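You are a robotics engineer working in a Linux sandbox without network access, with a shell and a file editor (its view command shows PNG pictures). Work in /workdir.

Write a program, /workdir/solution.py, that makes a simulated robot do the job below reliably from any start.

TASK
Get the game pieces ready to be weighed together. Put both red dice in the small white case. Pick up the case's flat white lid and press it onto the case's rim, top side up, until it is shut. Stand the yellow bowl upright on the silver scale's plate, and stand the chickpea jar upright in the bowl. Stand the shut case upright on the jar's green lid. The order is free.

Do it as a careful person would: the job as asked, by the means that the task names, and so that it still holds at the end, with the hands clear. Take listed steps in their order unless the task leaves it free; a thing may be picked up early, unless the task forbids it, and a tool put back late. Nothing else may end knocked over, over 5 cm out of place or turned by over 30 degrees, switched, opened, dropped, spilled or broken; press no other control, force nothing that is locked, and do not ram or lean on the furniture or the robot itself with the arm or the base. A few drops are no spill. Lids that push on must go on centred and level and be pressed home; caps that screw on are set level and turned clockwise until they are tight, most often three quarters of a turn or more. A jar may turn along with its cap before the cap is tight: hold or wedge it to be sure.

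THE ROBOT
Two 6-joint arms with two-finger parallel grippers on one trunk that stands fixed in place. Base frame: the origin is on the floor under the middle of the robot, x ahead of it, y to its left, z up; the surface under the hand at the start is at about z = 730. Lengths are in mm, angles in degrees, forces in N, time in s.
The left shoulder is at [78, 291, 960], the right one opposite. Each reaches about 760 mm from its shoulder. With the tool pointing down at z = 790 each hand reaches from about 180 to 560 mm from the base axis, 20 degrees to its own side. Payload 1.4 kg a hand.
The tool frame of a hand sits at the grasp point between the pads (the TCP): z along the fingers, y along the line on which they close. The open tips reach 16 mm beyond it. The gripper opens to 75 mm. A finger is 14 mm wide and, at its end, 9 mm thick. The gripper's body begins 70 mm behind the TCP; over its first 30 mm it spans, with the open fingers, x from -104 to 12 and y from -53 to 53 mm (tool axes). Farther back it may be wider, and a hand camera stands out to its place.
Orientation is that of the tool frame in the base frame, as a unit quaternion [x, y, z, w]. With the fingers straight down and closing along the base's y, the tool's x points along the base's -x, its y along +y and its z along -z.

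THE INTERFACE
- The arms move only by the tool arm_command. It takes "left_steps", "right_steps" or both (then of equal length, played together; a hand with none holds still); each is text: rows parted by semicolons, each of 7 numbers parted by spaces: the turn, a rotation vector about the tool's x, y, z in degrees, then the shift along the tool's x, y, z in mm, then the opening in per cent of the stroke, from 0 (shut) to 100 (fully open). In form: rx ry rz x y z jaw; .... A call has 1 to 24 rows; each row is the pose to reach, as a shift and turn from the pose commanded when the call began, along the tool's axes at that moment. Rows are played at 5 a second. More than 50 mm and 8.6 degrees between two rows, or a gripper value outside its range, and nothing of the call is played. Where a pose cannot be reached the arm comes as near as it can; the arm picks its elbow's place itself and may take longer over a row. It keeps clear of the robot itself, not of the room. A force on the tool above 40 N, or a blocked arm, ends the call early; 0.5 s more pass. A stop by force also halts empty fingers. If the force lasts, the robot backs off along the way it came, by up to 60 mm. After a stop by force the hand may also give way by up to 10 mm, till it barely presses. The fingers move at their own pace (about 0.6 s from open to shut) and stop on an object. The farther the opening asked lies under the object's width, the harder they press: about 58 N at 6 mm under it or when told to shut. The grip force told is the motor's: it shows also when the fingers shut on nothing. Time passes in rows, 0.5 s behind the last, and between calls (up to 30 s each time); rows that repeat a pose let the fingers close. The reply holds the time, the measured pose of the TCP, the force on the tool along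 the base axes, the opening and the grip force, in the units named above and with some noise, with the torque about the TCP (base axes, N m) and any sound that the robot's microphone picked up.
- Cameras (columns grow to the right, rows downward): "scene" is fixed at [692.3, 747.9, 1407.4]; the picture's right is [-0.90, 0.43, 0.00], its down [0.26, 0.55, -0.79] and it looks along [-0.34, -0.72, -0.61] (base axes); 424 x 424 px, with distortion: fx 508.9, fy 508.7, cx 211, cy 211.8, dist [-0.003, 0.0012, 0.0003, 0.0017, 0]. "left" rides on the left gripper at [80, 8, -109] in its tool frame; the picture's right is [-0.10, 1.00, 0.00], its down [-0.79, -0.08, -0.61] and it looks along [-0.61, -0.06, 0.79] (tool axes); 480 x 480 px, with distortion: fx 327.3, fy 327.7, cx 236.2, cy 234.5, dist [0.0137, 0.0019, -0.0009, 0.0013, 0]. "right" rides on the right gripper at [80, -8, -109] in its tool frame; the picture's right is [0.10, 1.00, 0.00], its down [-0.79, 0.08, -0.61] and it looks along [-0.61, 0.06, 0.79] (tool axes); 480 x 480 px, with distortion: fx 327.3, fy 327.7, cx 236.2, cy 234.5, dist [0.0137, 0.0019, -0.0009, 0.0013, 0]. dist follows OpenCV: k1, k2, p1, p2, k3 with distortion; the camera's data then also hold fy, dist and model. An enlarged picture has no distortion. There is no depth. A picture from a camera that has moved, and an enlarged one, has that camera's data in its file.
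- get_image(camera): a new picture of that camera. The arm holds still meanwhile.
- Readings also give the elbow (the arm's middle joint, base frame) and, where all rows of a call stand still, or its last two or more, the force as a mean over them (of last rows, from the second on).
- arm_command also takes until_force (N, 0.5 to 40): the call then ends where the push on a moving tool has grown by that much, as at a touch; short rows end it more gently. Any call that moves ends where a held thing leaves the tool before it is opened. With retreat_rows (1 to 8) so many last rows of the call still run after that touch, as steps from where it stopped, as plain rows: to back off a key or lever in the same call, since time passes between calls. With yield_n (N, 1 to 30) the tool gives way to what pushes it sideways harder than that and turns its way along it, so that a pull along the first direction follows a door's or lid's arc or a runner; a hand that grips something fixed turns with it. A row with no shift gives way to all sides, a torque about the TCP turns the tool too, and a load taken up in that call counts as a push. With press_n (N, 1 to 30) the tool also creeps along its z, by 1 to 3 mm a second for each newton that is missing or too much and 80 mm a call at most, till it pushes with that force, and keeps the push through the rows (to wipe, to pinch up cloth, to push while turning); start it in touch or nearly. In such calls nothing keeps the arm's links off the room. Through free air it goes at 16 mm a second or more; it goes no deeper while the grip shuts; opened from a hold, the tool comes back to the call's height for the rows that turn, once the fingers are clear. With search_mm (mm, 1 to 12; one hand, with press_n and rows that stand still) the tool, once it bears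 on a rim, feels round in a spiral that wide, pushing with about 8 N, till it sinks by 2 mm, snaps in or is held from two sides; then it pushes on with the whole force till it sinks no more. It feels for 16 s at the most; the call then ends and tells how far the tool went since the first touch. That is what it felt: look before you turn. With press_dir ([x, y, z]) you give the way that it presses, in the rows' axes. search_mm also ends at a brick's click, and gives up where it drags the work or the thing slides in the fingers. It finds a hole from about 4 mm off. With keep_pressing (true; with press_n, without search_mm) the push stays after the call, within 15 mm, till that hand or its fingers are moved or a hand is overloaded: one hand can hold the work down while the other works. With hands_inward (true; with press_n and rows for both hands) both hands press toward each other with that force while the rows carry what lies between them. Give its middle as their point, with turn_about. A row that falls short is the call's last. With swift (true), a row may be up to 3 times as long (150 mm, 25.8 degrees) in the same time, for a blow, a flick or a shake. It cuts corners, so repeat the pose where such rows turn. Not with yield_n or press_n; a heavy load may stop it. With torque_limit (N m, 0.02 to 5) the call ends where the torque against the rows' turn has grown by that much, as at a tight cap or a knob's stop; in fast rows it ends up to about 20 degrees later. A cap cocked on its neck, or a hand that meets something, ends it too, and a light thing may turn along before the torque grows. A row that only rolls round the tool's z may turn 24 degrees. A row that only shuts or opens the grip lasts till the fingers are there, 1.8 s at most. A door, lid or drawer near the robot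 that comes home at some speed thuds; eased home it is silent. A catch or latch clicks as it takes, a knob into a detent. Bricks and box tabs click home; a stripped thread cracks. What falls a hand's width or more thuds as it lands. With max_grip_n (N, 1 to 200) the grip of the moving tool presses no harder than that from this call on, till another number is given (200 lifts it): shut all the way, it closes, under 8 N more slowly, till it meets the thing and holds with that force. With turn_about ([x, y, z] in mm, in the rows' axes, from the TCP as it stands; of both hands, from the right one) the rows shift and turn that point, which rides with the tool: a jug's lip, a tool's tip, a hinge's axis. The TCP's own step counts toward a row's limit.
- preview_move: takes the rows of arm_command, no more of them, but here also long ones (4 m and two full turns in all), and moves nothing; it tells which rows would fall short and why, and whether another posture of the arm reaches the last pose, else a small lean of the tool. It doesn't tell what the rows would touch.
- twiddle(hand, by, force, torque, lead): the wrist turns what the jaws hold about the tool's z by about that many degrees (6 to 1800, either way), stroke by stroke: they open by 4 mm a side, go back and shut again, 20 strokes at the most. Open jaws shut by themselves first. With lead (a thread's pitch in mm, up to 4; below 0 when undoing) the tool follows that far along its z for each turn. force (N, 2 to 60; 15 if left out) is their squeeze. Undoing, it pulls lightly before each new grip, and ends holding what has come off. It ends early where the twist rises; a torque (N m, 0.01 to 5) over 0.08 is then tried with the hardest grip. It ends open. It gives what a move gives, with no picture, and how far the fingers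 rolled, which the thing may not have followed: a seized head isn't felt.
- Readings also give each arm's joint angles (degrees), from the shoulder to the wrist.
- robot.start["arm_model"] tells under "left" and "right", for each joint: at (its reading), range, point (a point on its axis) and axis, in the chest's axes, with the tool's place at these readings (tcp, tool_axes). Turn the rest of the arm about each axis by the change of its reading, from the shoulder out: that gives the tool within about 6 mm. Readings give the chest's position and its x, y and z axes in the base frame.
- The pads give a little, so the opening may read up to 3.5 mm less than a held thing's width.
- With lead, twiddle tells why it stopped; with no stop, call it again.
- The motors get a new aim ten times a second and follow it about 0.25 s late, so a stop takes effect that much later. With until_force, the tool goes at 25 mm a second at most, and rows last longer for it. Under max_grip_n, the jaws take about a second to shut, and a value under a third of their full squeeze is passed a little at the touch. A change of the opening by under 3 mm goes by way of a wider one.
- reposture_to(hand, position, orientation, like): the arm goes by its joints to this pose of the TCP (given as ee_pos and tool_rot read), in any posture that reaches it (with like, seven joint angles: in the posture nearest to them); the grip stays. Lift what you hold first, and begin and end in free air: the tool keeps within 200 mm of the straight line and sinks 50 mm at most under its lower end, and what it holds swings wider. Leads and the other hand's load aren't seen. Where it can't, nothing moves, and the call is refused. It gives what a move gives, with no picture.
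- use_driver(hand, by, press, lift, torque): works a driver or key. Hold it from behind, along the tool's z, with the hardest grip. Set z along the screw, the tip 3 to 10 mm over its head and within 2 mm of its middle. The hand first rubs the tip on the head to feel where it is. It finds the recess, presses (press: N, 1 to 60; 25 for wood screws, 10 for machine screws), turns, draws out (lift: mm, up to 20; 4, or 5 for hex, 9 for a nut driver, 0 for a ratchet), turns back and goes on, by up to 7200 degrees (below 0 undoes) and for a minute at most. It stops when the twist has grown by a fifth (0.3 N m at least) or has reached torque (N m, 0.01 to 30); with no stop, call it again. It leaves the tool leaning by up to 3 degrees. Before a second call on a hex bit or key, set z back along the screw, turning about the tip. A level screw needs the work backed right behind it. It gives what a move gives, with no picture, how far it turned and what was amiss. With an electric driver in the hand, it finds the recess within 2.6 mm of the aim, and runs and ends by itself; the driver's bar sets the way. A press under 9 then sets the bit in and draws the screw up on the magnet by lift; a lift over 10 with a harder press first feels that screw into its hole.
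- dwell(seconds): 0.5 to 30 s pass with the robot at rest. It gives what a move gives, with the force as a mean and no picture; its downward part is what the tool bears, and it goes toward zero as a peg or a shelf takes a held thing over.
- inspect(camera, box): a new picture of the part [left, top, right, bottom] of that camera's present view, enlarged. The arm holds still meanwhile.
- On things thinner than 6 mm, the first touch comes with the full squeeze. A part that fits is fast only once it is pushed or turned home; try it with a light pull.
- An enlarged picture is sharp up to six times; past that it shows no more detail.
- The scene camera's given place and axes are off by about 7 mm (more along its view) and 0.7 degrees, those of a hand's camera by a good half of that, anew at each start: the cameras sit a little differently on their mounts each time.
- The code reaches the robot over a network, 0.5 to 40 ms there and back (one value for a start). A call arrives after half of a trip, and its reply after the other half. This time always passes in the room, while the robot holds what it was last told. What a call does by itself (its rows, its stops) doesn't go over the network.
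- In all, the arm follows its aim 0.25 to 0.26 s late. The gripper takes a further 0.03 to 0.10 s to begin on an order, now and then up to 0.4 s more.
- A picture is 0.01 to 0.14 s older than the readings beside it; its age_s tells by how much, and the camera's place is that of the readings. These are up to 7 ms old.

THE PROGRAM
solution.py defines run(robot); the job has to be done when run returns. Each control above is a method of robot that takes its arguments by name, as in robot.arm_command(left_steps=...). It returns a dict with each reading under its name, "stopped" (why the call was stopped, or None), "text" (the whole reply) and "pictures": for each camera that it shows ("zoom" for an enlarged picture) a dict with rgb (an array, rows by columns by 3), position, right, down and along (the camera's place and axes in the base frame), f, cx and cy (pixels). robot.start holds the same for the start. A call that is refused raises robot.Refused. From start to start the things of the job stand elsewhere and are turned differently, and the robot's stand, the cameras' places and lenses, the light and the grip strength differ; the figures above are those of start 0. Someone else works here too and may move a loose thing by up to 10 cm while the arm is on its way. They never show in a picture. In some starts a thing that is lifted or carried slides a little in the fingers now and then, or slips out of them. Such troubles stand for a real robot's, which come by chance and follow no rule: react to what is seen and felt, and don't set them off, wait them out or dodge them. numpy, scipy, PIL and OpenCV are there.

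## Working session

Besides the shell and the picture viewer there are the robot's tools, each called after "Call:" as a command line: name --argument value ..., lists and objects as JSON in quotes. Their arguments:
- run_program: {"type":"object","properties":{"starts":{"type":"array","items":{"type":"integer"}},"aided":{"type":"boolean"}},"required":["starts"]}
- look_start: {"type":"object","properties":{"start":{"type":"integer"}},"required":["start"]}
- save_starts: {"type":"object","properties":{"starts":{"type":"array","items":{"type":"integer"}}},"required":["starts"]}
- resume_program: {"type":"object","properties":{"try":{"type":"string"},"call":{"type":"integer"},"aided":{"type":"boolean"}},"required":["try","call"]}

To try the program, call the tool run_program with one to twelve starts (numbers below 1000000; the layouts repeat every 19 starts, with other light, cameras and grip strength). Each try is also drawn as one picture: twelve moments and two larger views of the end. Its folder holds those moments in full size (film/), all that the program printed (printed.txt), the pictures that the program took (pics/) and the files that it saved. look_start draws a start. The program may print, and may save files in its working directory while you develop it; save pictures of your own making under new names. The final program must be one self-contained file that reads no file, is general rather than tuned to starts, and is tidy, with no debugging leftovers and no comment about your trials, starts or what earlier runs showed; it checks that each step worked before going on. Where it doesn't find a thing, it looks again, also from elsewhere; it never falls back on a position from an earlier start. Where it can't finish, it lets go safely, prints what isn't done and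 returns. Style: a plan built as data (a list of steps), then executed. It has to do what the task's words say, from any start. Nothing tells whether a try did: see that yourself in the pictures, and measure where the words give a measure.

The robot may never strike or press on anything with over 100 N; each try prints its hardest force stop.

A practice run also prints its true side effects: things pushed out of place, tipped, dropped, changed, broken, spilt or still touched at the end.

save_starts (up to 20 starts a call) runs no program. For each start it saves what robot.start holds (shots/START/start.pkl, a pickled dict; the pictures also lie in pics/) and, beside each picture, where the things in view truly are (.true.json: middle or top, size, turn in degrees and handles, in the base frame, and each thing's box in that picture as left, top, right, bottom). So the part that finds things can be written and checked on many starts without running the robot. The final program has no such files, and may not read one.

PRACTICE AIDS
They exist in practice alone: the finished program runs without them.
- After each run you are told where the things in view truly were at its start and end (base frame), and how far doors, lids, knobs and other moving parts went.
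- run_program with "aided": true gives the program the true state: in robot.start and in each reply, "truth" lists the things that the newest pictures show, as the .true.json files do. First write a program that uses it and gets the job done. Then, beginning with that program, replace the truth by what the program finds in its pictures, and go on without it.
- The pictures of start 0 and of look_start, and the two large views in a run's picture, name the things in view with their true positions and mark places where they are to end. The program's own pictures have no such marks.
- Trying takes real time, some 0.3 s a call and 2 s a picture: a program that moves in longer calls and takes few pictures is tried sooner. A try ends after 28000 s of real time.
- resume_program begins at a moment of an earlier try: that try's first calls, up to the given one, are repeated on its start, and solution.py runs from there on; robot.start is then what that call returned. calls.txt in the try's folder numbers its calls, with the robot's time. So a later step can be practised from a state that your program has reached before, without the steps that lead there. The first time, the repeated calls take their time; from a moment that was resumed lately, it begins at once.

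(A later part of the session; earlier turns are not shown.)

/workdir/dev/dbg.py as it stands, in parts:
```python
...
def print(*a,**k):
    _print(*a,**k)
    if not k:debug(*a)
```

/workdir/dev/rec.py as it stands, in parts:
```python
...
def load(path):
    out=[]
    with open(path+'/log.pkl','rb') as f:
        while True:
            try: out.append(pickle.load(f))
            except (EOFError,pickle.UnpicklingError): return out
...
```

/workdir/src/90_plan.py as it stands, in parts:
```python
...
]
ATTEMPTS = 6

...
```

Call:
run_program --starts '[309,412,413,414]' --aided true

```text
start 309: the program ran to its end; ended at 521 s after 483 calls; force stops 0; side effects: none; picture: runs/044_start309/film.png
truly, at the start (base frame, mm): dice middle [422.0, -190.0, 738.0], turned 121.0 degrees; small case middle [509.0, -198.0, 765.0], turned 179.0 degrees; dice middle [303.0, -24.0, 738.0], turned 161.0 degrees; bowl middle [627.0, -306.0, 758.0], turned 179.0 degrees; kitchen scale pan top [657.0, -15.0, 748.0], turned -90.0 degrees; chickpea jar middle [525.0, 255.0, 784.0], turned 5.0 degrees; chickpea jar lid middle [525.0, 255.0, 834.0], turned 5.0 degrees; small case lid middle [430.0, 6.0, 735.0], turned -90.0 degrees; kitchen scale tare button middle [553.0, -70.0, 749.0], slid to -0.0 (shut 0.0, open 2.0)
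truly, at the end (base frame, mm): small case middle [667.0, -10.0, 902.0], turned -150.0 degrees; bowl middle [662.0, -11.0, 776.0], turned -118.0 degrees; chickpea jar middle [665.0, -9.0, 809.0], turned -23.0 degrees; chickpea jar lid middle [665.0, -9.0, 859.0], turned -23.0 degrees
truly, parts that move: kitchen scale tare button slides from 0 (shut) to 2 (open) mm: -0 at the start, -0 to -0 on the way, -0 at the end
put the first die in the case
put the second die in the case
  trouble: injected
put the second die in the case
  trouble: injected
put the second die in the case
press the lid onto the case
stand the bowl on the scale
  trouble: the scale is not where it was
stand the bowl on the scale
  trouble: the bowl is not where it was
stand the bowl on the scale
  trouble: injected
stand the bowl on the scale
  trouble: injected
stand the bowl on the scale
stand the jar in the bowl
stand the case on the jar
the job is done

start 412: the program ran to its end; ended at 504 s after 449 calls; force stops 0; side effects: none; picture: runs/044_start412/film.png
truly, at the start (base frame, mm): dice middle [569.0, 93.0, 738.0], turned -67.0 degrees; small case middle [489.0, 23.0, 765.0], turned -127.0 degrees; dice middle [523.0, 300.0, 738.0], turned 150.0 degrees; bowl middle [390.0, -171.0, 758.0], turned -62.0 degrees; kitchen scale pan top [724.0, 7.0, 748.0], turned -135.0 degrees; chickpea jar middle [742.0, 325.0, 784.0], turned 96.0 degrees; chickpea jar lid middle [742.0, 325.0, 834.0], turned 96.0 degrees; small case lid middle [578.0, 182.0, 735.0], turned -135.0 degrees
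truly, at the end (base frame, mm): small case middle [696.0, 21.0, 902.0], turned -111.0 degrees; bowl middle [699.0, 22.0, 776.0], turned -27.0 degrees; kitchen scale pan top [724.0, 7.0, 748.0], turned -135.0 degrees; chickpea jar middle [698.0, 23.0, 809.0], turned 73.0 degrees; chickpea jar lid middle [698.0, 23.0, 859.0], turned 73.0 degrees
truly, parts that move: kitchen scale tare button slides from 0 (shut) to 2 (open) mm: -0 at the start, -0 to -0 on the way, -0 at the end
put the first die in the case
  trouble: the die 1 is not where it was
put the first die in the case
put the second die in the case
  trouble: injected
put the second die in the case
  trouble: injected
put the second die in the case
press the lid onto the case
stand the bowl on the scale
  trouble: injected
stand the bowl on the scale
  trouble: injected
stand the bowl on the scale
stand the jar in the bowl
stand the case on the jar
the job is done

start 413: the program ran to its end; ended at 498 s after 450 calls; force stops 0; side effects: none; picture: runs/044_start413/film.png
truly, at the start (base frame, mm): dice middle [472.0, -109.0, 738.0], turned -103.0 degrees; small case middle [417.0, 17.0, 765.0], turned 37.0 degrees; dice middle [394.0, 77.0, 738.0], turned -127.0 degrees; bowl middle [453.0, -311.0, 758.0], turned 130.0 degrees; kitchen scale pan top [712.0, -176.0, 748.0], turned -135.0 degrees; chickpea jar middle [626.0, 121.0, 784.0], turned 90.0 degrees; chickpea jar lid middle [626.0, 121.0, 834.0], turned 90.0 degrees; kitchen scale tare button middle [600.0, -141.0, 749.0], slid to -0.0 (shut 0.0, open 2.0); small case lid middle [566.0, -1.0, 735.0], turned -135.0 degrees
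truly, at the end (base frame, mm): dice middle [714.0, -178.0, 894.0], turned -174.0 degrees; small case middle [718.0, -175.0, 902.0], turned 11.0 degrees; bowl middle [716.0, -177.0, 776.0], turned 61.0 degrees; kitchen scale pan top [712.0, -176.0, 748.0], turned -135.0 degrees; chickpea jar middle [720.0, -175.0, 809.0], turned 61.0 degrees; chickpea jar lid middle [720.0, -175.0, 859.0], turned 61.0 degrees
truly, parts that move: kitchen scale tare button slides from 0 (shut) to 2 (open) mm: -0 at the start, -0 to -0 on the way, -0 at the end
put the first die in the case
put the second die in the case
  trouble: injected
put the second die in the case
  trouble: injected
put the second die in the case
press the lid onto the case
stand the bowl on the scale
  trouble: injected
stand the bowl on the scale
  trouble: injected
stand the bowl on the scale
stand the jar in the bowl
stand the case on the jar
the job is done

start 414: the program ran to its end; ended at 518 s after 438 calls; force stops 0; side effects: none; picture: runs/044_start414/film.png
truly, at the start (base frame, mm): dice middle [379.0, 20.0, 738.0], turned -128.0 degrees; small case middle [402.0, -32.0, 765.0], turned -120.0 degrees; dice middle [477.0, 54.0, 738.0], turned 9.0 degrees; bowl middle [472.0, -193.0, 758.0], turned -79.0 degrees; kitchen scale pan top [690.0, -27.0, 748.0], turned -135.0 degrees; chickpea jar middle [551.0, 292.0, 784.0], turned -26.0 degrees; chickpea jar lid middle [551.0, 292.0, 834.0], turned -26.0 degrees; small case lid middle [544.0, 148.0, 735.0], turned -135.0 degrees; kitchen scale tare button middle [578.0, 8.0, 749.0], slid to -0.0 (shut 0.0, open 2.0)
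truly, at the end (base frame, mm): small case middle [672.0, -27.0, 902.0], turned -156.0 degrees; bowl middle [673.0, -28.0, 776.0], turned -37.0 degrees; kitchen scale pan top [690.0, -27.0, 748.0], turned -135.0 degrees; chickpea jar middle [671.0, -27.0, 809.0], turned -55.0 degrees; chickpea jar lid middle [671.0, -27.0, 859.0], turned -55.0 degrees
truly, parts that move: kitchen scale tare button slides from 0 (shut) to 2 (open) mm: -0 at the start, -0 to -0 on the way, -0 at the end
put the first die in the case
put the second die in the case
  trouble: injected
put the second die in the case
  trouble: injected
put the second die in the case
press the lid onto the case
stand the bowl on the scale
  trouble: injected
stand the bowl on the scale
  trouble: injected
stand the bowl on the scale
stand the jar in the bowl
stand the case on the jar
the job is done
```

View /workdir/runs/044_start413/film.png

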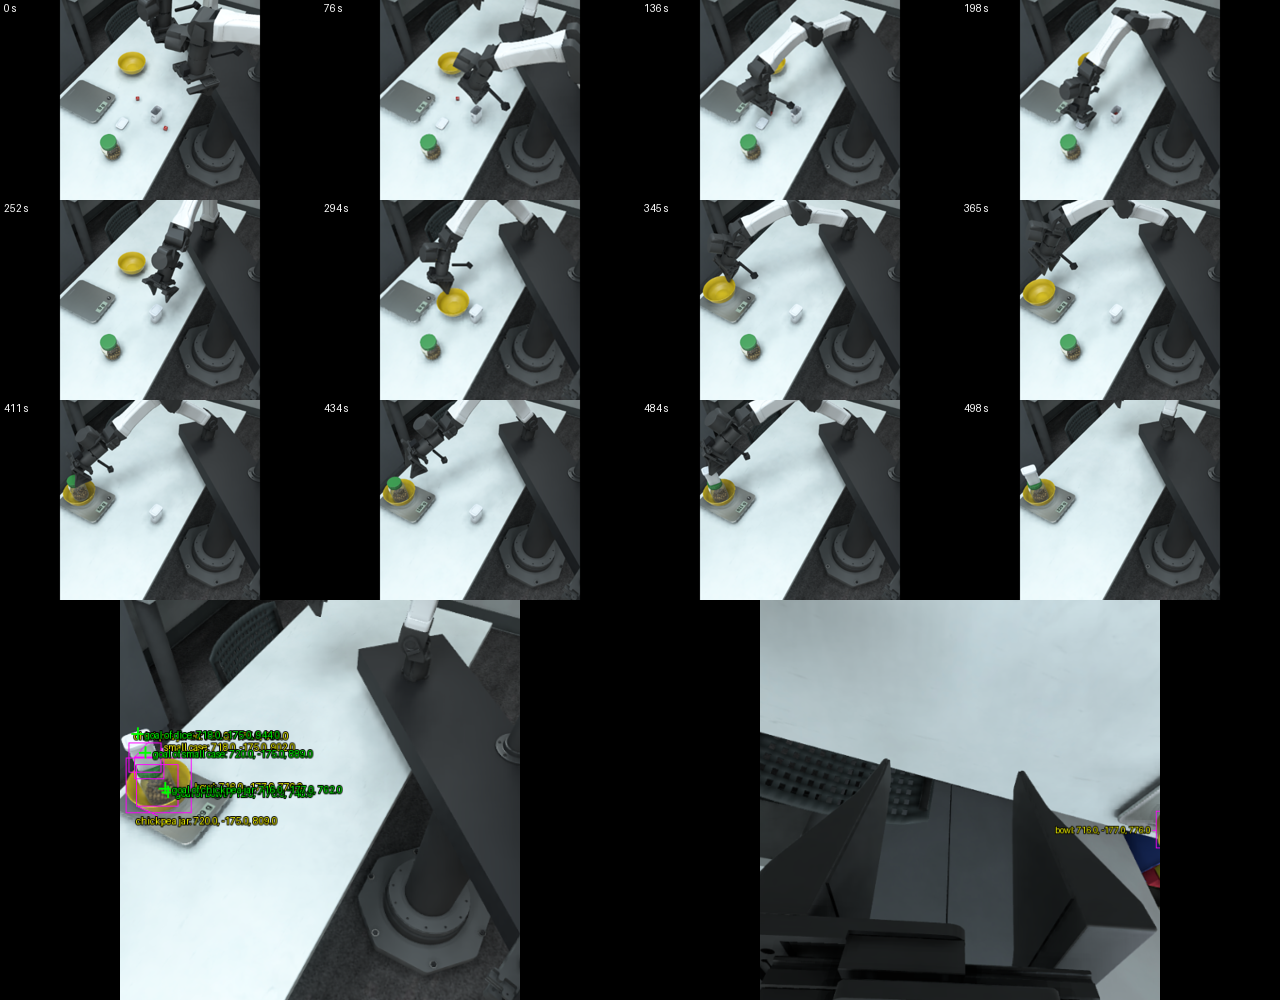

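```bash
cd /workdir; sed -i 's/^ATTEMPTS = 6/ATTEMPTS = 8/' src/90_plan.py; python3 dev/build.py final; wc -l solution.py; awk 'length>120' solution.py; grep -n -i "debug\|truth\|pickle\|inject" solution.py; python3 -m py_compile solution.py && echo ok; diff /tmp/solution_040.py solution.py; rm -rf /tmp/src_e22; cp -r src /tmp/src_e22
```

```text
2121 solution.py
ok
1212a1213
> MIRAGE_RADIUS = 50
1223a1225,1226
>         self.unproven = set()          # the things that the scene camera alone has shown
>         self.mirages = defaultdict(list)          # the places where it shows look-alikes of them
1307a1311
>         self.unproven -= {name for name in names if best.verdicts[name] and camera in SIDES}
1346a1351,1354
>     def refuted(self, name, frame):
>         """Whether what the scene camera shows at a place has proved a mere look-alike."""
>         return any(norm(frame[:2, 3] - place) < MIRAGE_RADIUS for place in self.mirages[name])
> 
1361c1369
<         if last is None or self.crowded(name, last):
---
>         if last is None or self.crowded(name, last) or self.refuted(name, last):
1380c1388,1389
<                 if posture is not UPRIGHT or not self.crowded(name, frame):
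---
>                 if (posture is not UPRIGHT or not self.crowded(name, frame)) \
>                         and (picture.camera in SIDES or not self.refuted(name, frame)):
1407a1417
>             self.unproven = self.unproven - {name} if camera in SIDES else self.unproven | {name}
1588a1599,1611
>     def appeal(self, name, *others):
>         """Whether the scene camera shows a thing that the hand's camera misses.
> 
>         What no hand's camera has ever borne out is then a look-alike, perhaps far behind that place.
>         """
>         seen = bool(self.eyes.look("scene", name, *others).get(name))
>         if seen and name in self.eyes.unproven:
>             mirage = self.belief.pose(name)[:2, 3]
>             self.eyes.mirages[name].append(mirage)
>             self.ground = [place for place in self.ground if norm(place - mirage) > MIRAGE_RADIUS]
>             return False
>         return seen
> 
1592,1593c1615,1629
<         second = None if verdict else self.eyes.look("scene", name, *others).get(name)
<         return verdict if second is None else second
---
>         if verdict is None:
>             return self.eyes.look("scene", name, *others).get(name)
>         return verdict or self.appeal(name, *others)
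> 
>     def visit(self, name):
>         """Has the nearer hand's camera bear out a thing, with nothing in the hand to hide it."""
>         frame = self.belief.pose(name)
>         arm = min(self.arms.values(), key=lambda arm: arm.polar(frame)[0])
>         reach, bearing = arm.polar(frame)[:2]
>         place = arm.framed(np.r_[np.clip(reach - 110, 270, 500), bearing, CLEAR_HEIGHT, 0, 0, 0, 0])[:3, 3]
>         self.use(arm)
>         arm.grip(FULL_OPENING)
>         arm.travel(self.vantage(name, arm.raised(tool_pose(place, bearing, 80), CLEAR_HEIGHT), 0.75))
>         if not (self.eyes.look(arm.side, name)[name] or self.appeal(name)):
>             self.lose(name)
1674a1711,1712
>         if seat.support in self.eyes.unproven:
>             self.visit(seat.support)
1792c1830
<         if verdicts.get(seat.support) == 0 and not self.eyes.look("scene", seat.support).get(seat.support):
---
>         if verdicts.get(seat.support) == 0 and not self.appeal(seat.support):
1847a1886,1893
>     def give_up_grip(self):
>         """Puts away what is held, from high up, to take it in some other way."""
>         arm = self.working
>         if arm and arm.load:
>             self.failed.append((arm.load, arm.side, self.grasp.frame))
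>             arm.rise()
>             self.put_away()
> 
2036c2082
< ATTEMPTS = 6
---
> ATTEMPTS = 8
2052c2098
<     job, queue, chances = Job(robot), list(PLAN), dict.fromkeys(PLAN, ATTEMPTS)
---
>     job, queue, chances, former = Job(robot), list(PLAN), dict.fromkeys(PLAN, ATTEMPTS), None
2064a2111,2113
>         if trouble and str(trouble) == str(former):
>             attempt(job, job.give_up_grip)
>         former = trouble
```

Call:
run_program --starts '[312,313,314,315,316,317,318,319,320,321,322,366]'

```text
start 312: the program ran to its end; ended at 301 s after 263 calls; force stops 0; side effects: none; picture: runs/045_start312/film.png
truly, at the start (base frame, mm): dice middle [251.0, -331.0, 738.0], turned 46.0 degrees; small case middle [399.0, -258.0, 765.0], turned 172.0 degrees; dice middle [364.0, -326.0, 738.0], turned -130.0 degrees; bowl middle [284.0, -533.0, 758.0], turned -66.0 degrees; kitchen scale pan top [485.0, -507.0, 748.0], turned -180.0 degrees; chickpea jar middle [678.0, -184.0, 784.0], turned 93.0 degrees; chickpea jar lid middle [678.0, -184.0, 834.0], turned 93.0 degrees; kitchen scale tare button middle [430.0, -403.0, 749.0], slid to -0.0 (shut 0.0, open 2.0); kitchen scale middle [485.0, -489.0, 739.0], turned -180.0 degrees; small case lid middle [506.0, -280.0, 735.0], turned -180.0 degrees
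truly, at the end (base frame, mm): small case middle [488.0, -510.0, 902.0], turned 151.0 degrees; bowl middle [484.0, -507.0, 776.0], turned -48.0 degrees; kitchen scale pan top [485.0, -507.0, 748.0], turned -180.0 degrees; chickpea jar middle [487.0, -509.0, 809.0], turned 52.0 degrees; chickpea jar lid middle [487.0, -509.0, 859.0], turned 52.0 degrees; small case lid middle [488.0, -510.0, 937.0], turned 151.0 degrees; kitchen scale tare button middle [430.0, -403.0, 749.0], slid to -0.0 (shut 0.0, open 2.0); kitchen scale middle [485.0, -489.0, 739.0], turned -180.0 degrees
truly, parts that move: kitchen scale tare button slides from 0 (shut) to 2 (open) mm: -0 at the start, -0 to -0 on the way, -0 at the end
put the first die in the case
put the second die in the case
press the lid onto the case
stand the bowl on the scale
stand the jar in the bowl
stand the case on the jar
the job is done

start 313: the program ran to its end; ended at 377 s after 334 calls; force stops 0; side effects: none; picture: runs/045_start313/film.png
truly, at the start (base frame, mm): dice middle [377.0, -160.0, 738.0], turned -32.0 degrees; small case middle [467.0, -202.0, 765.0], turned -20.0 degrees; dice middle [533.0, -185.0, 738.0], turned -41.0 degrees; bowl middle [188.0, -518.0, 758.0], turned -77.0 degrees; kitchen scale pan top [539.0, -507.0, 748.0], turned -180.0 degrees; chickpea jar middle [716.0, -175.0, 784.0], turned 64.0 degrees; chickpea jar lid middle [716.0, -175.0, 834.0], turned 64.0 degrees; kitchen scale tare button middle [484.0, -403.0, 749.0], slid to -0.0 (shut 0.0, open 2.0); small case lid middle [560.0, -280.0, 735.0], turned -180.0 degrees; kitchen scale middle [539.0, -489.0, 739.0], turned -180.0 degrees
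truly, at the end (base frame, mm): dice middle [536.0, -505.0, 894.0], turned -120.0 degrees; small case middle [540.0, -508.0, 902.0], turned -23.0 degrees; bowl middle [540.0, -508.0, 776.0], turned -26.0 degrees; kitchen scale pan top [539.0, -507.0, 748.0], turned -180.0 degrees; chickpea jar middle [544.0, -509.0, 809.0], turned 25.0 degrees; chickpea jar lid middle [544.0, -509.0, 859.0], turned 25.0 degrees; small case lid middle [540.0, -508.0, 937.0], turned 158.0 degrees; kitchen scale tare button middle [484.0, -403.0, 749.0], slid to -0.0 (shut 0.0, open 2.0); kitchen scale middle [539.0, -489.0, 739.0], turned -180.0 degrees
truly, parts that move: kitchen scale tare button slides from 0 (shut) to 2 (open) mm: -0 at the start, -0 to -0 on the way, -0 at the end
put the first die in the case
  trouble: the die 1 is not where it was
put the first die in the case
put the second die in the case
press the lid onto the case
stand the bowl on the scale
stand the jar in the bowl
stand the case on the jar
the job is done

start 314: the program ran to its end; ended at 472 s after 402 calls; force stops 2, the hardest at 40 N; side effects: none; picture: runs/045_start314/film.png
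truly, at the start (base frame, mm): dice middle [362.0, -39.0, 738.0], turned -152.0 degrees; small case middle [409.0, -171.0, 765.0], turned 26.0 degrees; dice middle [278.0, -121.0, 738.0], turned -131.0 degrees; bowl middle [649.0, -185.0, 758.0], turned 8.0 degrees; kitchen scale pan top [607.0, 3.0, 748.0], turned -90.0 degrees; chickpea jar middle [472.0, 169.0, 784.0], turned -74.0 degrees; chickpea jar lid middle [472.0, 169.0, 834.0], turned -74.0 degrees; small case lid middle [380.0, 24.0, 735.0], turned -90.0 degrees; kitchen scale tare button middle [503.0, -52.0, 749.0], slid to -0.0 (shut 0.0, open 2.0); kitchen scale middle [589.0, 3.0, 739.0], turned -90.0 degrees
truly, at the end (base frame, mm): small case middle [609.0, -3.0, 902.0], turned 32.0 degrees; bowl middle [606.0, 1.0, 776.0], turned 42.0 degrees; chickpea jar middle [608.0, -1.0, 809.0], turned -95.0 degrees; chickpea jar lid middle [608.0, -1.0, 859.0], turned -95.0 degrees
truly, parts that move: kitchen scale tare button slides from 0 (shut) to 2 (open) mm: -0 at the start, -0 to -0 on the way, -0 at the end
put the first die in the case
put the second die in the case
press the lid onto the case
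stand the bowl on the scale
  trouble: the bowl is not where it was
stand the bowl on the scale
  trouble: stopped in row 17 (right hand): the force on the tool passed its limit at 40 N (the readings are from after the stop); the commanded pose is now the measured one
  trouble: stopped in row 3 (right hand): the force on the tool passed its limit at 40 N (the readings are from after the stop); the commanded pose is now the measured one
stand the bowl on the scale
stand the jar in the bowl
  trouble: stopped in row 5 (left hand): the held thing left the tool; the commanded pose is now the measured one
stand the jar in the bowl
stand the case on the jar
the job is done

start 315: the program ran to its end; ended at 312 s after 264 calls; force stops 0; side effects: none; picture: runs/045_start315/film.png
truly, at the start (base frame, mm): dice middle [413.0, -124.0, 738.0], turned 162.0 degrees; small case middle [363.0, -148.0, 765.0], turned -40.0 degrees; dice middle [340.0, -25.0, 738.0], turned -100.0 degrees; bowl middle [415.0, -385.0, 758.0], turned -93.0 degrees; kitchen scale pan top [648.0, -183.0, 748.0], turned -135.0 degrees; chickpea jar middle [473.0, 93.0, 784.0], turned -125.0 degrees; chickpea jar lid middle [473.0, 93.0, 834.0], turned -125.0 degrees; kitchen scale tare button middle [536.0, -148.0, 749.0], slid to -0.0 (shut 0.0, open 2.0); small case lid middle [503.0, -8.0, 735.0], turned -135.0 degrees; kitchen scale middle [636.0, -170.0, 739.0], turned -135.0 degrees
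truly, at the end (base frame, mm): dice middle [659.0, -190.0, 878.0], turned -162.0 degrees; small case middle [656.0, -180.0, 902.0], turned -75.0 degrees; dice middle [652.0, -170.0, 878.0], turned -161.0 degrees; bowl middle [648.0, -180.0, 776.0], turned 7.0 degrees; kitchen scale pan top [648.0, -183.0, 748.0], turned -135.0 degrees; chickpea jar middle [651.0, -180.0, 809.0], turned -159.0 degrees; chickpea jar lid middle [651.0, -180.0, 859.0], turned -159.0 degrees
truly, parts that move: kitchen scale tare button slides from 0 (shut) to 2 (open) mm: -0 at the start, -0 to -0 on the way, -0 at the end
put the first die in the case
put the second die in the case
press the lid onto the case
stand the bowl on the scale
stand the jar in the bowl
stand the case on the jar
the job is done

start 316: the program ran to its end; ended at 363 s after 302 calls; force stops 0; side effects: none; picture: runs/045_start316/film.png
truly, at the start (base frame, mm): dice middle [380.0, -38.0, 738.0], turned 73.0 degrees; small case middle [351.0, -100.0, 765.0], turned -133.0 degrees; dice middle [320.0, -47.0, 738.0], turned -143.0 degrees; bowl middle [395.0, -247.0, 758.0], turned -40.0 degrees; kitchen scale pan top [569.0, -148.0, 748.0], turned -135.0 degrees; chickpea jar middle [597.0, 223.0, 784.0], turned -114.0 degrees; chickpea jar lid middle [597.0, 223.0, 834.0], turned -115.0 degrees; small case lid middle [423.0, 27.0, 735.0], turned -135.0 degrees; kitchen scale tare button middle [456.0, -114.0, 749.0], slid to -0.0 (shut 0.0, open 2.0); kitchen scale middle [556.0, -136.0, 739.0], turned -135.0 degrees
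truly, at the end (base frame, mm): small case middle [570.0, -147.0, 902.0], turned -164.0 degrees; bowl middle [568.0, -149.0, 776.0], turned -38.0 degrees; kitchen scale pan top [569.0, -148.0, 748.0], turned -135.0 degrees; chickpea jar middle [567.0, -146.0, 809.0], turned -140.0 degrees; chickpea jar lid middle [567.0, -146.0, 859.0], turned -140.0 degrees; small case lid middle [570.0, -147.0, 937.0], turned -163.0 degrees
truly, parts that move: kitchen scale tare button slides from 0 (shut) to 2 (open) mm: -0 at the start, -0 to -0 on the way, -0 at the end
put the first die in the case
put the second die in the case
press the lid onto the case
stand the bowl on the scale
stand the jar in the bowl
stand the case on the jar
the job is done

start 317: the program ran to its end; ended at 398 s after 331 calls; force stops 0; side effects: none; picture: runs/045_start317/film.png
truly, at the start (base frame, mm): dice middle [568.0, 93.0, 738.0], turned -67.0 degrees; small case middle [489.0, 23.0, 765.0], turned -126.0 degrees; dice middle [523.0, 300.0, 738.0], turned 150.0 degrees; bowl middle [390.0, -171.0, 758.0], turned -62.0 degrees; kitchen scale pan top [724.0, 7.0, 748.0], turned -135.0 degrees; chickpea jar middle [742.0, 325.0, 784.0], turned 96.0 degrees; chickpea jar lid middle [742.0, 325.0, 834.0], turned 96.0 degrees; small case lid middle [578.0, 183.0, 735.0], turned -135.0 degrees; kitchen scale tare button middle [612.0, 42.0, 749.0], slid to -0.0 (shut 0.0, open 2.0)
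truly, at the end (base frame, mm): small case middle [687.0, 23.0, 902.0], turned -116.0 degrees; bowl middle [694.0, 20.0, 776.0], turned -51.0 degrees; kitchen scale pan top [724.0, 7.0, 748.0], turned -135.0 degrees; chickpea jar middle [691.0, 22.0, 809.0], turned 73.0 degrees; chickpea jar lid middle [691.0, 22.0, 859.0], turned 73.0 degrees
truly, parts that move: kitchen scale tare button slides from 0 (shut) to 2 (open) mm: -0 at the start, -0 to -0 on the way, -0 at the end
put the first die in the case
put the second die in the case
press the lid onto the case
stand the bowl on the scale
  trouble: the bowl is not where it was
stand the bowl on the scale
stand the jar in the bowl
stand the case on the jar
the job is done

start 318: the program ran to its end; ended at 339 s after 280 calls; force stops 0; side effects: none; picture: runs/045_start318/film.png
truly, at the start (base frame, mm): dice middle [472.0, -109.0, 738.0], turned -103.0 degrees; small case middle [417.0, 17.0, 765.0], turned 37.0 degrees; dice middle [394.0, 77.0, 738.0], turned -127.0 degrees; bowl middle [453.0, -311.0, 758.0], turned 130.0 degrees; kitchen scale pan top [712.0, -176.0, 748.0], turned -135.0 degrees; chickpea jar middle [626.0, 121.0, 784.0], turned 90.0 degrees; chickpea jar lid middle [626.0, 121.0, 834.0], turned 90.0 degrees; small case lid middle [566.0, -1.0, 735.0], turned -135.0 degrees; kitchen scale tare button middle [600.0, -141.0, 749.0], slid to -0.0 (shut 0.0, open 2.0)
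truly, at the end (base frame, mm): dice middle [724.0, -173.0, 894.0], turned -70.0 degrees; small case middle [723.0, -177.0, 902.0], turned 12.0 degrees; bowl middle [715.0, -177.0, 776.0], turned 102.0 degrees; kitchen scale pan top [712.0, -176.0, 748.0], turned -135.0 degrees; chickpea jar middle [719.0, -176.0, 809.0], turned 57.0 degrees; chickpea jar lid middle [719.0, -176.0, 859.0], turned 57.0 degrees
truly, parts that move: kitchen scale tare button slides from 0 (shut) to 2 (open) mm: -0 at the start, -0 to -0 on the way, -0 at the end
put the first die in the case
put the second die in the case
press the lid onto the case
stand the bowl on the scale
stand the jar in the bowl
stand the case on the jar
the job is done

start 319: the program ran to its end; ended at 357 s after 282 calls; force stops 0; side effects: none; picture: runs/045_start319/film.png
truly, at the start (base frame, mm): dice middle [379.0, 20.0, 738.0], turned -128.0 degrees; small case middle [402.0, -32.0, 765.0], turned -120.0 degrees; dice middle [477.0, 54.0, 738.0], turned 9.0 degrees; bowl middle [472.0, -193.0, 758.0], turned -79.0 degrees; kitchen scale pan top [690.0, -27.0, 748.0], turned -135.0 degrees; chickpea jar middle [551.0, 292.0, 784.0], turned -26.0 degrees; chickpea jar lid middle [551.0, 292.0, 834.0], turned -26.0 degrees; small case lid middle [544.0, 148.0, 735.0], turned -135.0 degrees; kitchen scale tare button middle [578.0, 8.0, 749.0], slid to -0.0 (shut 0.0, open 2.0)
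truly, at the end (base frame, mm): small case middle [686.0, -28.0, 902.0], turned -155.0 degrees; bowl middle [681.0, -29.0, 776.0], turned -51.0 degrees; chickpea jar middle [682.0, -31.0, 809.0], turned -49.0 degrees; chickpea jar lid middle [682.0, -31.0, 859.0], turned -49.0 degrees
truly, parts that move: kitchen scale tare button slides from 0 (shut) to 2 (open) mm: -0 at the start, -0 to -0 on the way, -0 at the end
put the first die in the case
put the second die in the case
press the lid onto the case
stand the bowl on the scale
stand the jar in the bowl
stand the case on the jar
the job is done

start 320: the program ran to its end; ended at 363 s after 311 calls; force stops 0; side effects: none; picture: runs/045_start320/film.png
truly, at the start (base frame, mm): dice middle [211.0, -37.0, 738.0], turned -32.0 degrees; small case middle [320.0, -84.0, 765.0], turned 56.0 degrees; dice middle [424.0, -69.0, 738.0], turned -119.0 degrees; bowl middle [463.0, -339.0, 758.0], turned -117.0 degrees; kitchen scale pan top [591.0, -126.0, 748.0], turned -135.0 degrees; chickpea jar middle [550.0, 153.0, 784.0], turned -124.0 degrees; chickpea jar lid middle [550.0, 153.0, 834.0], turned -124.0 degrees; small case lid middle [445.0, 50.0, 735.0], turned -135.0 degrees; kitchen scale tare button middle [479.0, -91.0, 749.0], slid to -0.0 (shut 0.0, open 2.0); kitchen scale middle [578.0, -113.0, 739.0], turned -135.0 degrees
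truly, at the end (base frame, mm): small case middle [596.0, -127.0, 902.0], turned 17.0 degrees; bowl middle [591.0, -124.0, 776.0], turned -54.0 degrees; kitchen scale pan top [591.0, -126.0, 748.0], turned -135.0 degrees; chickpea jar middle [594.0, -127.0, 809.0], turned -144.0 degrees; chickpea jar lid middle [594.0, -127.0, 859.0], turned -144.0 degrees
truly, parts that move: kitchen scale tare button slides from 0 (shut) to 2 (open) mm: -0 at the start, -0 to -0 on the way, -0 at the end
put the first die in the case
put the second die in the case
press the lid onto the case
stand the bowl on the scale
stand the jar in the bowl
stand the case on the jar
the job is done

start 321: the program ran to its end; ended at 391 s after 321 calls; force stops 0; side effects: none; picture: runs/045_start321/film.png
truly, at the start (base frame, mm): dice middle [397.0, -42.0, 738.0], turned -159.0 degrees; small case middle [364.0, 38.0, 765.0], turned 122.0 degrees; dice middle [416.0, 195.0, 738.0], turned 171.0 degrees; bowl middle [368.0, -243.0, 758.0], turned 15.0 degrees; kitchen scale pan top [658.0, -59.0, 748.0], turned -135.0 degrees; chickpea jar middle [620.0, 268.0, 784.0], turned -39.0 degrees; chickpea jar lid middle [620.0, 268.0, 834.0], turned -39.0 degrees; small case lid middle [512.0, 116.0, 735.0], turned -135.0 degrees; kitchen scale tare button middle [545.0, -25.0, 749.0], slid to -0.0 (shut 0.0, open 2.0); kitchen scale middle [645.0, -47.0, 739.0], turned -135.0 degrees
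truly, at the end (base frame, mm): small case middle [658.0, -58.0, 902.0], turned 25.0 degrees; bowl middle [660.0, -57.0, 776.0], turned 1.0 degrees; kitchen scale pan top [658.0, -59.0, 748.0], turned -135.0 degrees; chickpea jar middle [662.0, -60.0, 809.0], turned -70.0 degrees; chickpea jar lid middle [662.0, -60.0, 859.0], turned -70.0 degrees
truly, parts that move: kitchen scale tare button slides from 0 (shut) to 2 (open) mm: -0 at the start, -0 to -0 on the way, -0 at the end
put the first die in the case
put the second die in the case
press the lid onto the case
stand the bowl on the scale
stand the jar in the bowl
stand the case on the jar
the job is done

start 322: the program ran to its end; ended at 400 s after 295 calls; force stops 0; side effects: none; picture: runs/045_start322/film.png
truly, at the start (base frame, mm): dice middle [383.0, 57.0, 738.0], turned -177.0 degrees; small case middle [418.0, -2.0, 765.0], turned 14.0 degrees; dice middle [537.0, 180.0, 738.0], turned 132.0 degrees; bowl middle [580.0, -249.0, 758.0], turned -112.0 degrees; kitchen scale pan top [736.0, -51.0, 748.0], turned -135.0 degrees; chickpea jar middle [778.0, 279.0, 784.0], turned 139.0 degrees; chickpea jar lid middle [778.0, 279.0, 834.0], turned 139.0 degrees; kitchen scale tare button middle [624.0, -17.0, 749.0], slid to -0.0 (shut 0.0, open 2.0)
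truly, at the end (base frame, mm): small case middle [716.0, -57.0, 902.0], turned 19.0 degrees; bowl middle [711.0, -59.0, 776.0], turned -80.0 degrees; kitchen scale pan top [736.0, -51.0, 748.0], turned -135.0 degrees; chickpea jar middle [715.0, -60.0, 809.0], turned 113.0 degrees; chickpea jar lid middle [715.0, -60.0, 859.0], turned 113.0 degrees
truly, parts that move: kitchen scale tare button slides from 0 (shut) to 2 (open) mm: -0 at the start, -0 to -0 on the way, -0 at the end
put the first die in the case
put the second die in the case
press the lid onto the case
stand the bowl on the scale
stand the jar in the bowl
stand the case on the jar
the job is done

start 366: the program ran to its end; ended at 335 s after 288 calls; force stops 0; side effects: none; picture: runs/045_start366/film.png
truly, at the start (base frame, mm): dice middle [422.0, -190.0, 738.0], turned 121.0 degrees; small case middle [509.0, -198.0, 765.0], turned 179.0 degrees; dice middle [303.0, -24.0, 738.0], turned 161.0 degrees; bowl middle [627.0, -306.0, 758.0], turned 179.0 degrees; kitchen scale pan top [657.0, -15.0, 748.0], turned -90.0 degrees; chickpea jar middle [525.0, 255.0, 784.0], turned 5.0 degrees; chickpea jar lid middle [525.0, 255.0, 834.0], turned 5.0 degrees; small case lid middle [430.0, 6.0, 735.0], turned -90.0 degrees; kitchen scale tare button middle [553.0, -70.0, 749.0], slid to -0.0 (shut 0.0, open 2.0)
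truly, at the end (base frame, mm): small case middle [657.0, -18.0, 902.0], turned -152.0 degrees; bowl middle [651.0, -17.0, 776.0], turned -174.0 degrees; kitchen scale pan top [657.0, -15.0, 748.0], turned -90.0 degrees; chickpea jar middle [654.0, -18.0, 809.0], turned -23.0 degrees; chickpea jar lid middle [654.0, -18.0, 859.0], turned -23.0 degrees
truly, parts that move: kitchen scale tare button slides from 0 (shut) to 2 (open) mm: -0 at the start, -0 to -0 on the way, -0 at the end
put the first die in the case
put the second die in the case
press the lid onto the case
stand the bowl on the scale
stand the jar in the bowl
stand the case on the jar
the job is done
```

View /workdir/runs/045_start314/film.png

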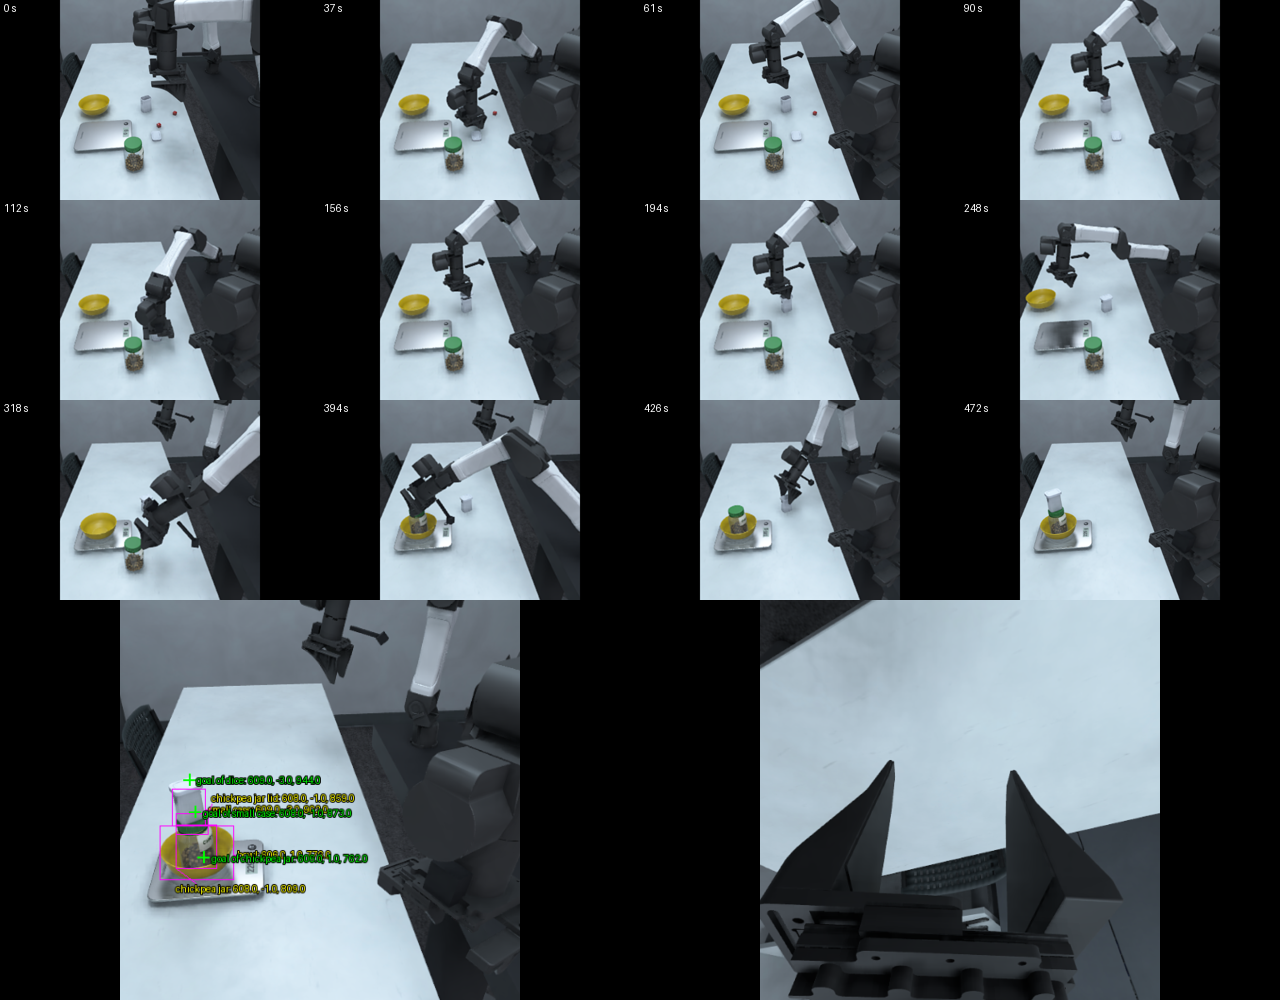

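```bash
cd /workdir; cp solution.py /tmp/solution_045.py; sed -n 140,260p runs/045_start314/calls.txt | awk '{printf "%s:%s:%s ", $1,$2,substr($4,1,3)}'; echo; ls runs/045_start314/pics | grep png | awk -F_ '$1>=150 && $1<=300' | tr '\n' ' '; ls runs/045_start314/film
```

```text
140:145.5:arm 141:146.4:arm 142:147.3:arm 143:148.3:arm 144:149.2:arm 145:150.1:arm 146:151.0:arm 147:152.0:arm 148:152.9:arm 149:154.6:arm 150:156.4:arm 151:157.5:arm 152:157.5:get 153:158.0:ins 154:159.5:arm 155:160.4:arm 156:160.4:ins 157:161.0:get 158:161.2:ins 159:162.7:arm 160:163.6:arm 161:164.5:arm 162:165.5:arm 163:166.4:arm 164:167.3:arm 165:168.2:arm 166:169.4:arm 167:170.5:arm 168:171.5:arm 169:172.4:arm 170:173.4:arm 171:174.3:arm 172:175.2:arm 173:176.2:arm 174:177.1:arm 175:178.0:arm 176:178.9:arm 177:179.8:arm 178:181.6:arm 179:183.3:arm 180:184.4:arm 181:184.5:get 182:184.8:ins 183:186.4:arm 184:187.4:arm 185:188.3:arm 186:188.3:ins 187:188.8:get 188:189.0:ins 189:190.2:arm 190:191.1:arm 191:192.3:arm 192:193.4:arm 193:194.3:arm 194:195.3:arm 195:196.2:arm 196:197.1:arm 197:198.1:arm 198:199.0:arm 199:199.9:arm 200:200.8:arm 201:201.8:arm 202:203.3:arm 203:204.4:arm 204:205.8:arm 205:206.9:arm 206:208.0:arm 207:208.0:get 208:208.4:get 209:210.3:arm 210:213.9:arm 211:213.9:get 212:215.5:arm 213:215.5:get 214:216.6:arm 215:217.6:arm 216:218.5:arm 217:220.4:arm 218:221.3:arm 219:222.3:arm 220:223.2:arm 221:224.1:arm 222:225.1:arm 223:226.0:arm 224:226.9:arm 225:227.8:arm 226:229.2:arm 227:230.3:arm 228:231.8:arm 229:233.6:arm 230:234.9:arm 231:234.9:get 232:235.4:get 233:235.5:ins 234:237.2:ins 235:239.0:arm 236:243.3:arm 237:244.5:arm 238:245.4:arm 239:247.1:arm 240:248.4:arm 241:248.4:get 242:250.6:arm 243:254.3:arm 244:254.3:get 245:254.5:ins 246:254.7:ins 247:256.2:arm 248:257.2:arm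 249:258.1:arm 250:258.1:get 251:259.3:arm 252:260.2:arm 253:262.1:arm 254:263.1:arm 255:264.0:arm 256:264.9:arm 257:266.0:arm 258:267.1:arm 259:268.9:arm 260:270.6:arm 
150_zoom.png 175_right.png 176_zoom.png 179_zoom.png 180_right.png 181_zoom.png 207_right.png 208_zoom.png 212_zoom.png 213_right.png 214_zoom.png 235_right.png 236_scene.png 239_right.png 241_right.png 261_scene.png 262_right.png 263_zoom.png 264_zoom.png 272_scene.png 275_right.png 276_zoom.png 277_zoom.png 281_right.png 294_right.png 297_right.png 00_0s.png
01_37s.png
02_61s.png
03_90s.png
04_112s.png
05_156s.png
06_194s.png
07_248s.png
08_318s.png
09_394s.png
10_426s.png
11_472s.png
```

```bash
cd /workdir; python3 - <<'E'
from PIL import Image,ImageDraw
import json
names="236_scene 239_right 241_right 261_scene 262_right 263_zoom 272_scene 275_right".split()
sheet=Image.new('RGB',(4*360,2*360))
for i,n in enumerate(names):
    im=Image.open(f'runs/045_start314/pics/{n}.png').convert('RGB').resize((360,360))
    j=json.load(open(f'runs/045_start314/pics/{n}.json'));print(n,j['position'],j['along'])
    ImageDraw.Draw(im).text((4,4),n,fill=(255,0,0))
    sheet.paste(im,(i%4*360,i//4*360))
sheet.save('/tmp/s314.png')
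E
```

```text
236_scene [456.0, 752.7, 1363.4] [-0.0976, -0.8382, -0.5366]
239_right [497.3, -213.0, 950.6] [0.6942, -0.2464, -0.6763]
241_right [507.7, -208.4, 917.5] [0.6738, -0.2594, -0.6919]
261_scene [456.0, 752.7, 1363.4] [-0.0976, -0.8382, -0.5366]
262_right [499.5, -211.4, 943.2] [0.6669, -0.2562, -0.6997]
263_zoom [499.5, -211.4, 943.2] [0.6669, -0.2562, -0.6997]
272_scene [456.0, 752.7, 1363.4] [-0.0976, -0.8382, -0.5366]
275_right [559.0, -280.9, 900.8] [0.9261, -0.2821, -0.2508]
```

View /tmp/s314.png

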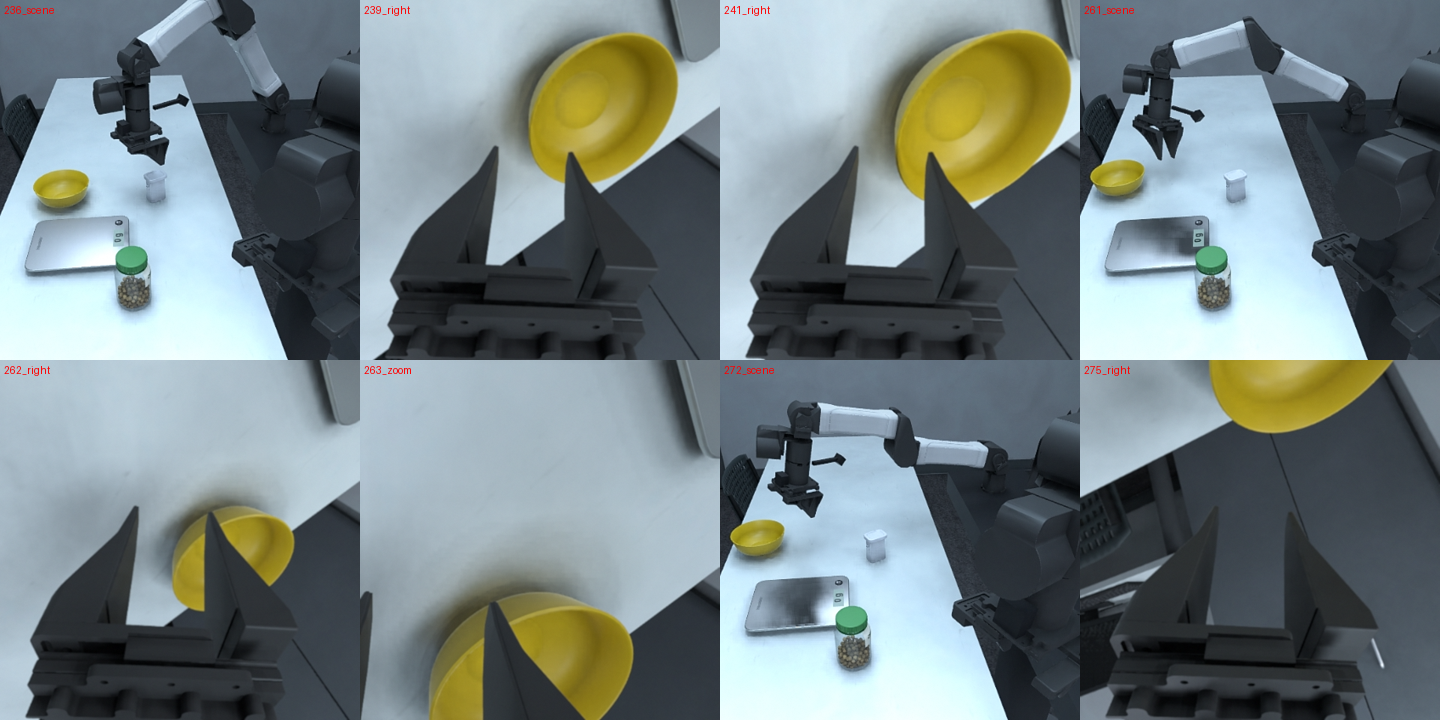

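```bash
cd /workdir; cat > solution.py <<'E'
def run(robot):
    print({k: v for k, v in robot.start.items() if k.startswith("right_") or k in ("stopped", "heard", "time")})
    print(robot.start.get("text"))
E
sed -n 234,240p runs/045_start314/calls.txt; head -3 runs/045_start314/calls.txt
```

```text
234 237.2 s inspect
235 239.0 s arm_command
236 243.3 s arm_command
237 244.5 s arm_command
238 245.4 s arm_command
239 247.1 s arm_command
240 248.4 s arm_command
1 2.5 s inspect
2 4.8 s inspect
3 10.1 s inspect
```

Call:
resume_program --try "045_start314" --call 236

```text
start 314: the program ran to its end; ended at 244 s after 0 calls; force stops 1, the hardest at 40 N; side effects: none; picture: runs/046_start314/film.png
truly, at the start (base frame, mm): dice middle [362.0, -39.0, 738.0], turned -152.0 degrees; small case middle [409.0, -171.0, 765.0], turned 26.0 degrees; dice middle [278.0, -121.0, 738.0], turned -131.0 degrees; bowl middle [649.0, -185.0, 758.0], turned 8.0 degrees; kitchen scale pan top [607.0, 3.0, 748.0], turned -90.0 degrees; chickpea jar middle [472.0, 169.0, 784.0], turned -74.0 degrees; chickpea jar lid middle [472.0, 169.0, 834.0], turned -74.0 degrees; small case lid middle [380.0, 24.0, 735.0], turned -90.0 degrees; kitchen scale tare button middle [503.0, -52.0, 749.0], slid to -0.0 (shut 0.0, open 2.0); kitchen scale middle [589.0, 3.0, 739.0], turned -90.0 degrees
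truly, at the end (base frame, mm): dice middle [407.0, -174.0, 742.0], turned -153.0 degrees; small case middle [407.0, -172.0, 765.0], turned 27.0 degrees; dice middle [402.0, -176.0, 758.0], turned -154.0 degrees; bowl middle [719.0, -246.0, 758.0], turned 8.0 degrees; kitchen scale pan top [607.0, 3.0, 748.0], turned -90.0 degrees; chickpea jar middle [472.0, 169.0, 784.0], turned -74.0 degrees; chickpea jar lid middle [472.0, 169.0, 834.0], turned -74.0 degrees; small case lid middle [407.0, -172.0, 800.0], turned -153.0 degrees; kitchen scale tare button middle [503.0, -52.0, 749.0], slid to -0.0 (shut 0.0, open 2.0); kitchen scale middle [589.0, 3.0, 739.0], turned -90.0 degrees
truly, parts that move: kitchen scale tare button slides from 0 (shut) to 2 (open) mm: -0 at the start, -0 to -0 on the way, -0 at the end
{'stopped': 'stopped in row 19 (right hand): the force on the tool passed its limit at 40 N (the readings are from after the stop); the commanded pose is now the measured one', 'time': 243.8, 'right_ee_pos': [613.8, -220.6, 833.4], 'right_tool_rot': [-0.356, 0.92, -0.049, 0.155], 'right_ft_force': [8.3, 1.7, -0.5], 'right_torque': [-0.04, 0.04, 0.03], 'right_gripper_width': 42.3, 'right_gripper_force': 0.0, 'right_joint angles': [11.2, 69.2, 0.0, 30.4, 61.9, 92.4, -31.4], 'right_elbow': [323.3, -248.1, 1056.9]}
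time: 243.8
left_ee_pos: [260.5, 443.1, 1000.6]
left_tool_rot: [-0.262, 0.959, 0.018, 0.103]
left_ft_force: [0.3, 0.0, -0.4]
left_torque: [0.04, 0.01, 0.02]
left_gripper_width: 74.9
left_gripper_force: 0.1
left_joint angles: [-36.1, -6.8, 0.0, 105.4, 69.5, 87.8, -5.3]
left_elbow: [49.2, 293.6, 1221.9]
right_ee_pos: [613.8, -220.6, 833.4]
right_tool_rot: [-0.356, 0.92, -0.049, 0.155]
right_ft_force: [8.3, 1.7, -0.5]
right_torque: [-0.04, 0.04, 0.03]
right_gripper_width: 42.3
right_gripper_force: 0.0
right_joint angles: [11.2, 69.2, 0.0, 30.4, 61.9, 92.4, -31.4]
right_elbow: [323.3, -248.1, 1056.9]
right joints allow a turn about the tool's z of: [150.0, -80.0]
chest position: [-0.0, 0.0, 960.1]
chest axes: [[1.0, 0.0, 0.0], [0.0, 1.0, 0.0], [0.0, 0.0, 1.0]]
stops so far: 1, the hardest at 40 N
stopped in row 19 (right hand): the force on the tool passed its limit at 40 N (the readings are from after the stop); the commanded pose is now the measured one
```

```bash
cd /workdir; cp /tmp/solution_045.py solution.py
```

```text
(no output)
```

Call:
save_starts --starts '[314]'

```text
shots/314: start.pkl, pics/000_scene.true.json, pics/000_right.true.json, pics/000_left.true.json
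```

```bash
cd /workdir; cmp solution.py /tmp/solution_045.py && echo same; wc -l solution.py
```

```text
same
2121 solution.py
```

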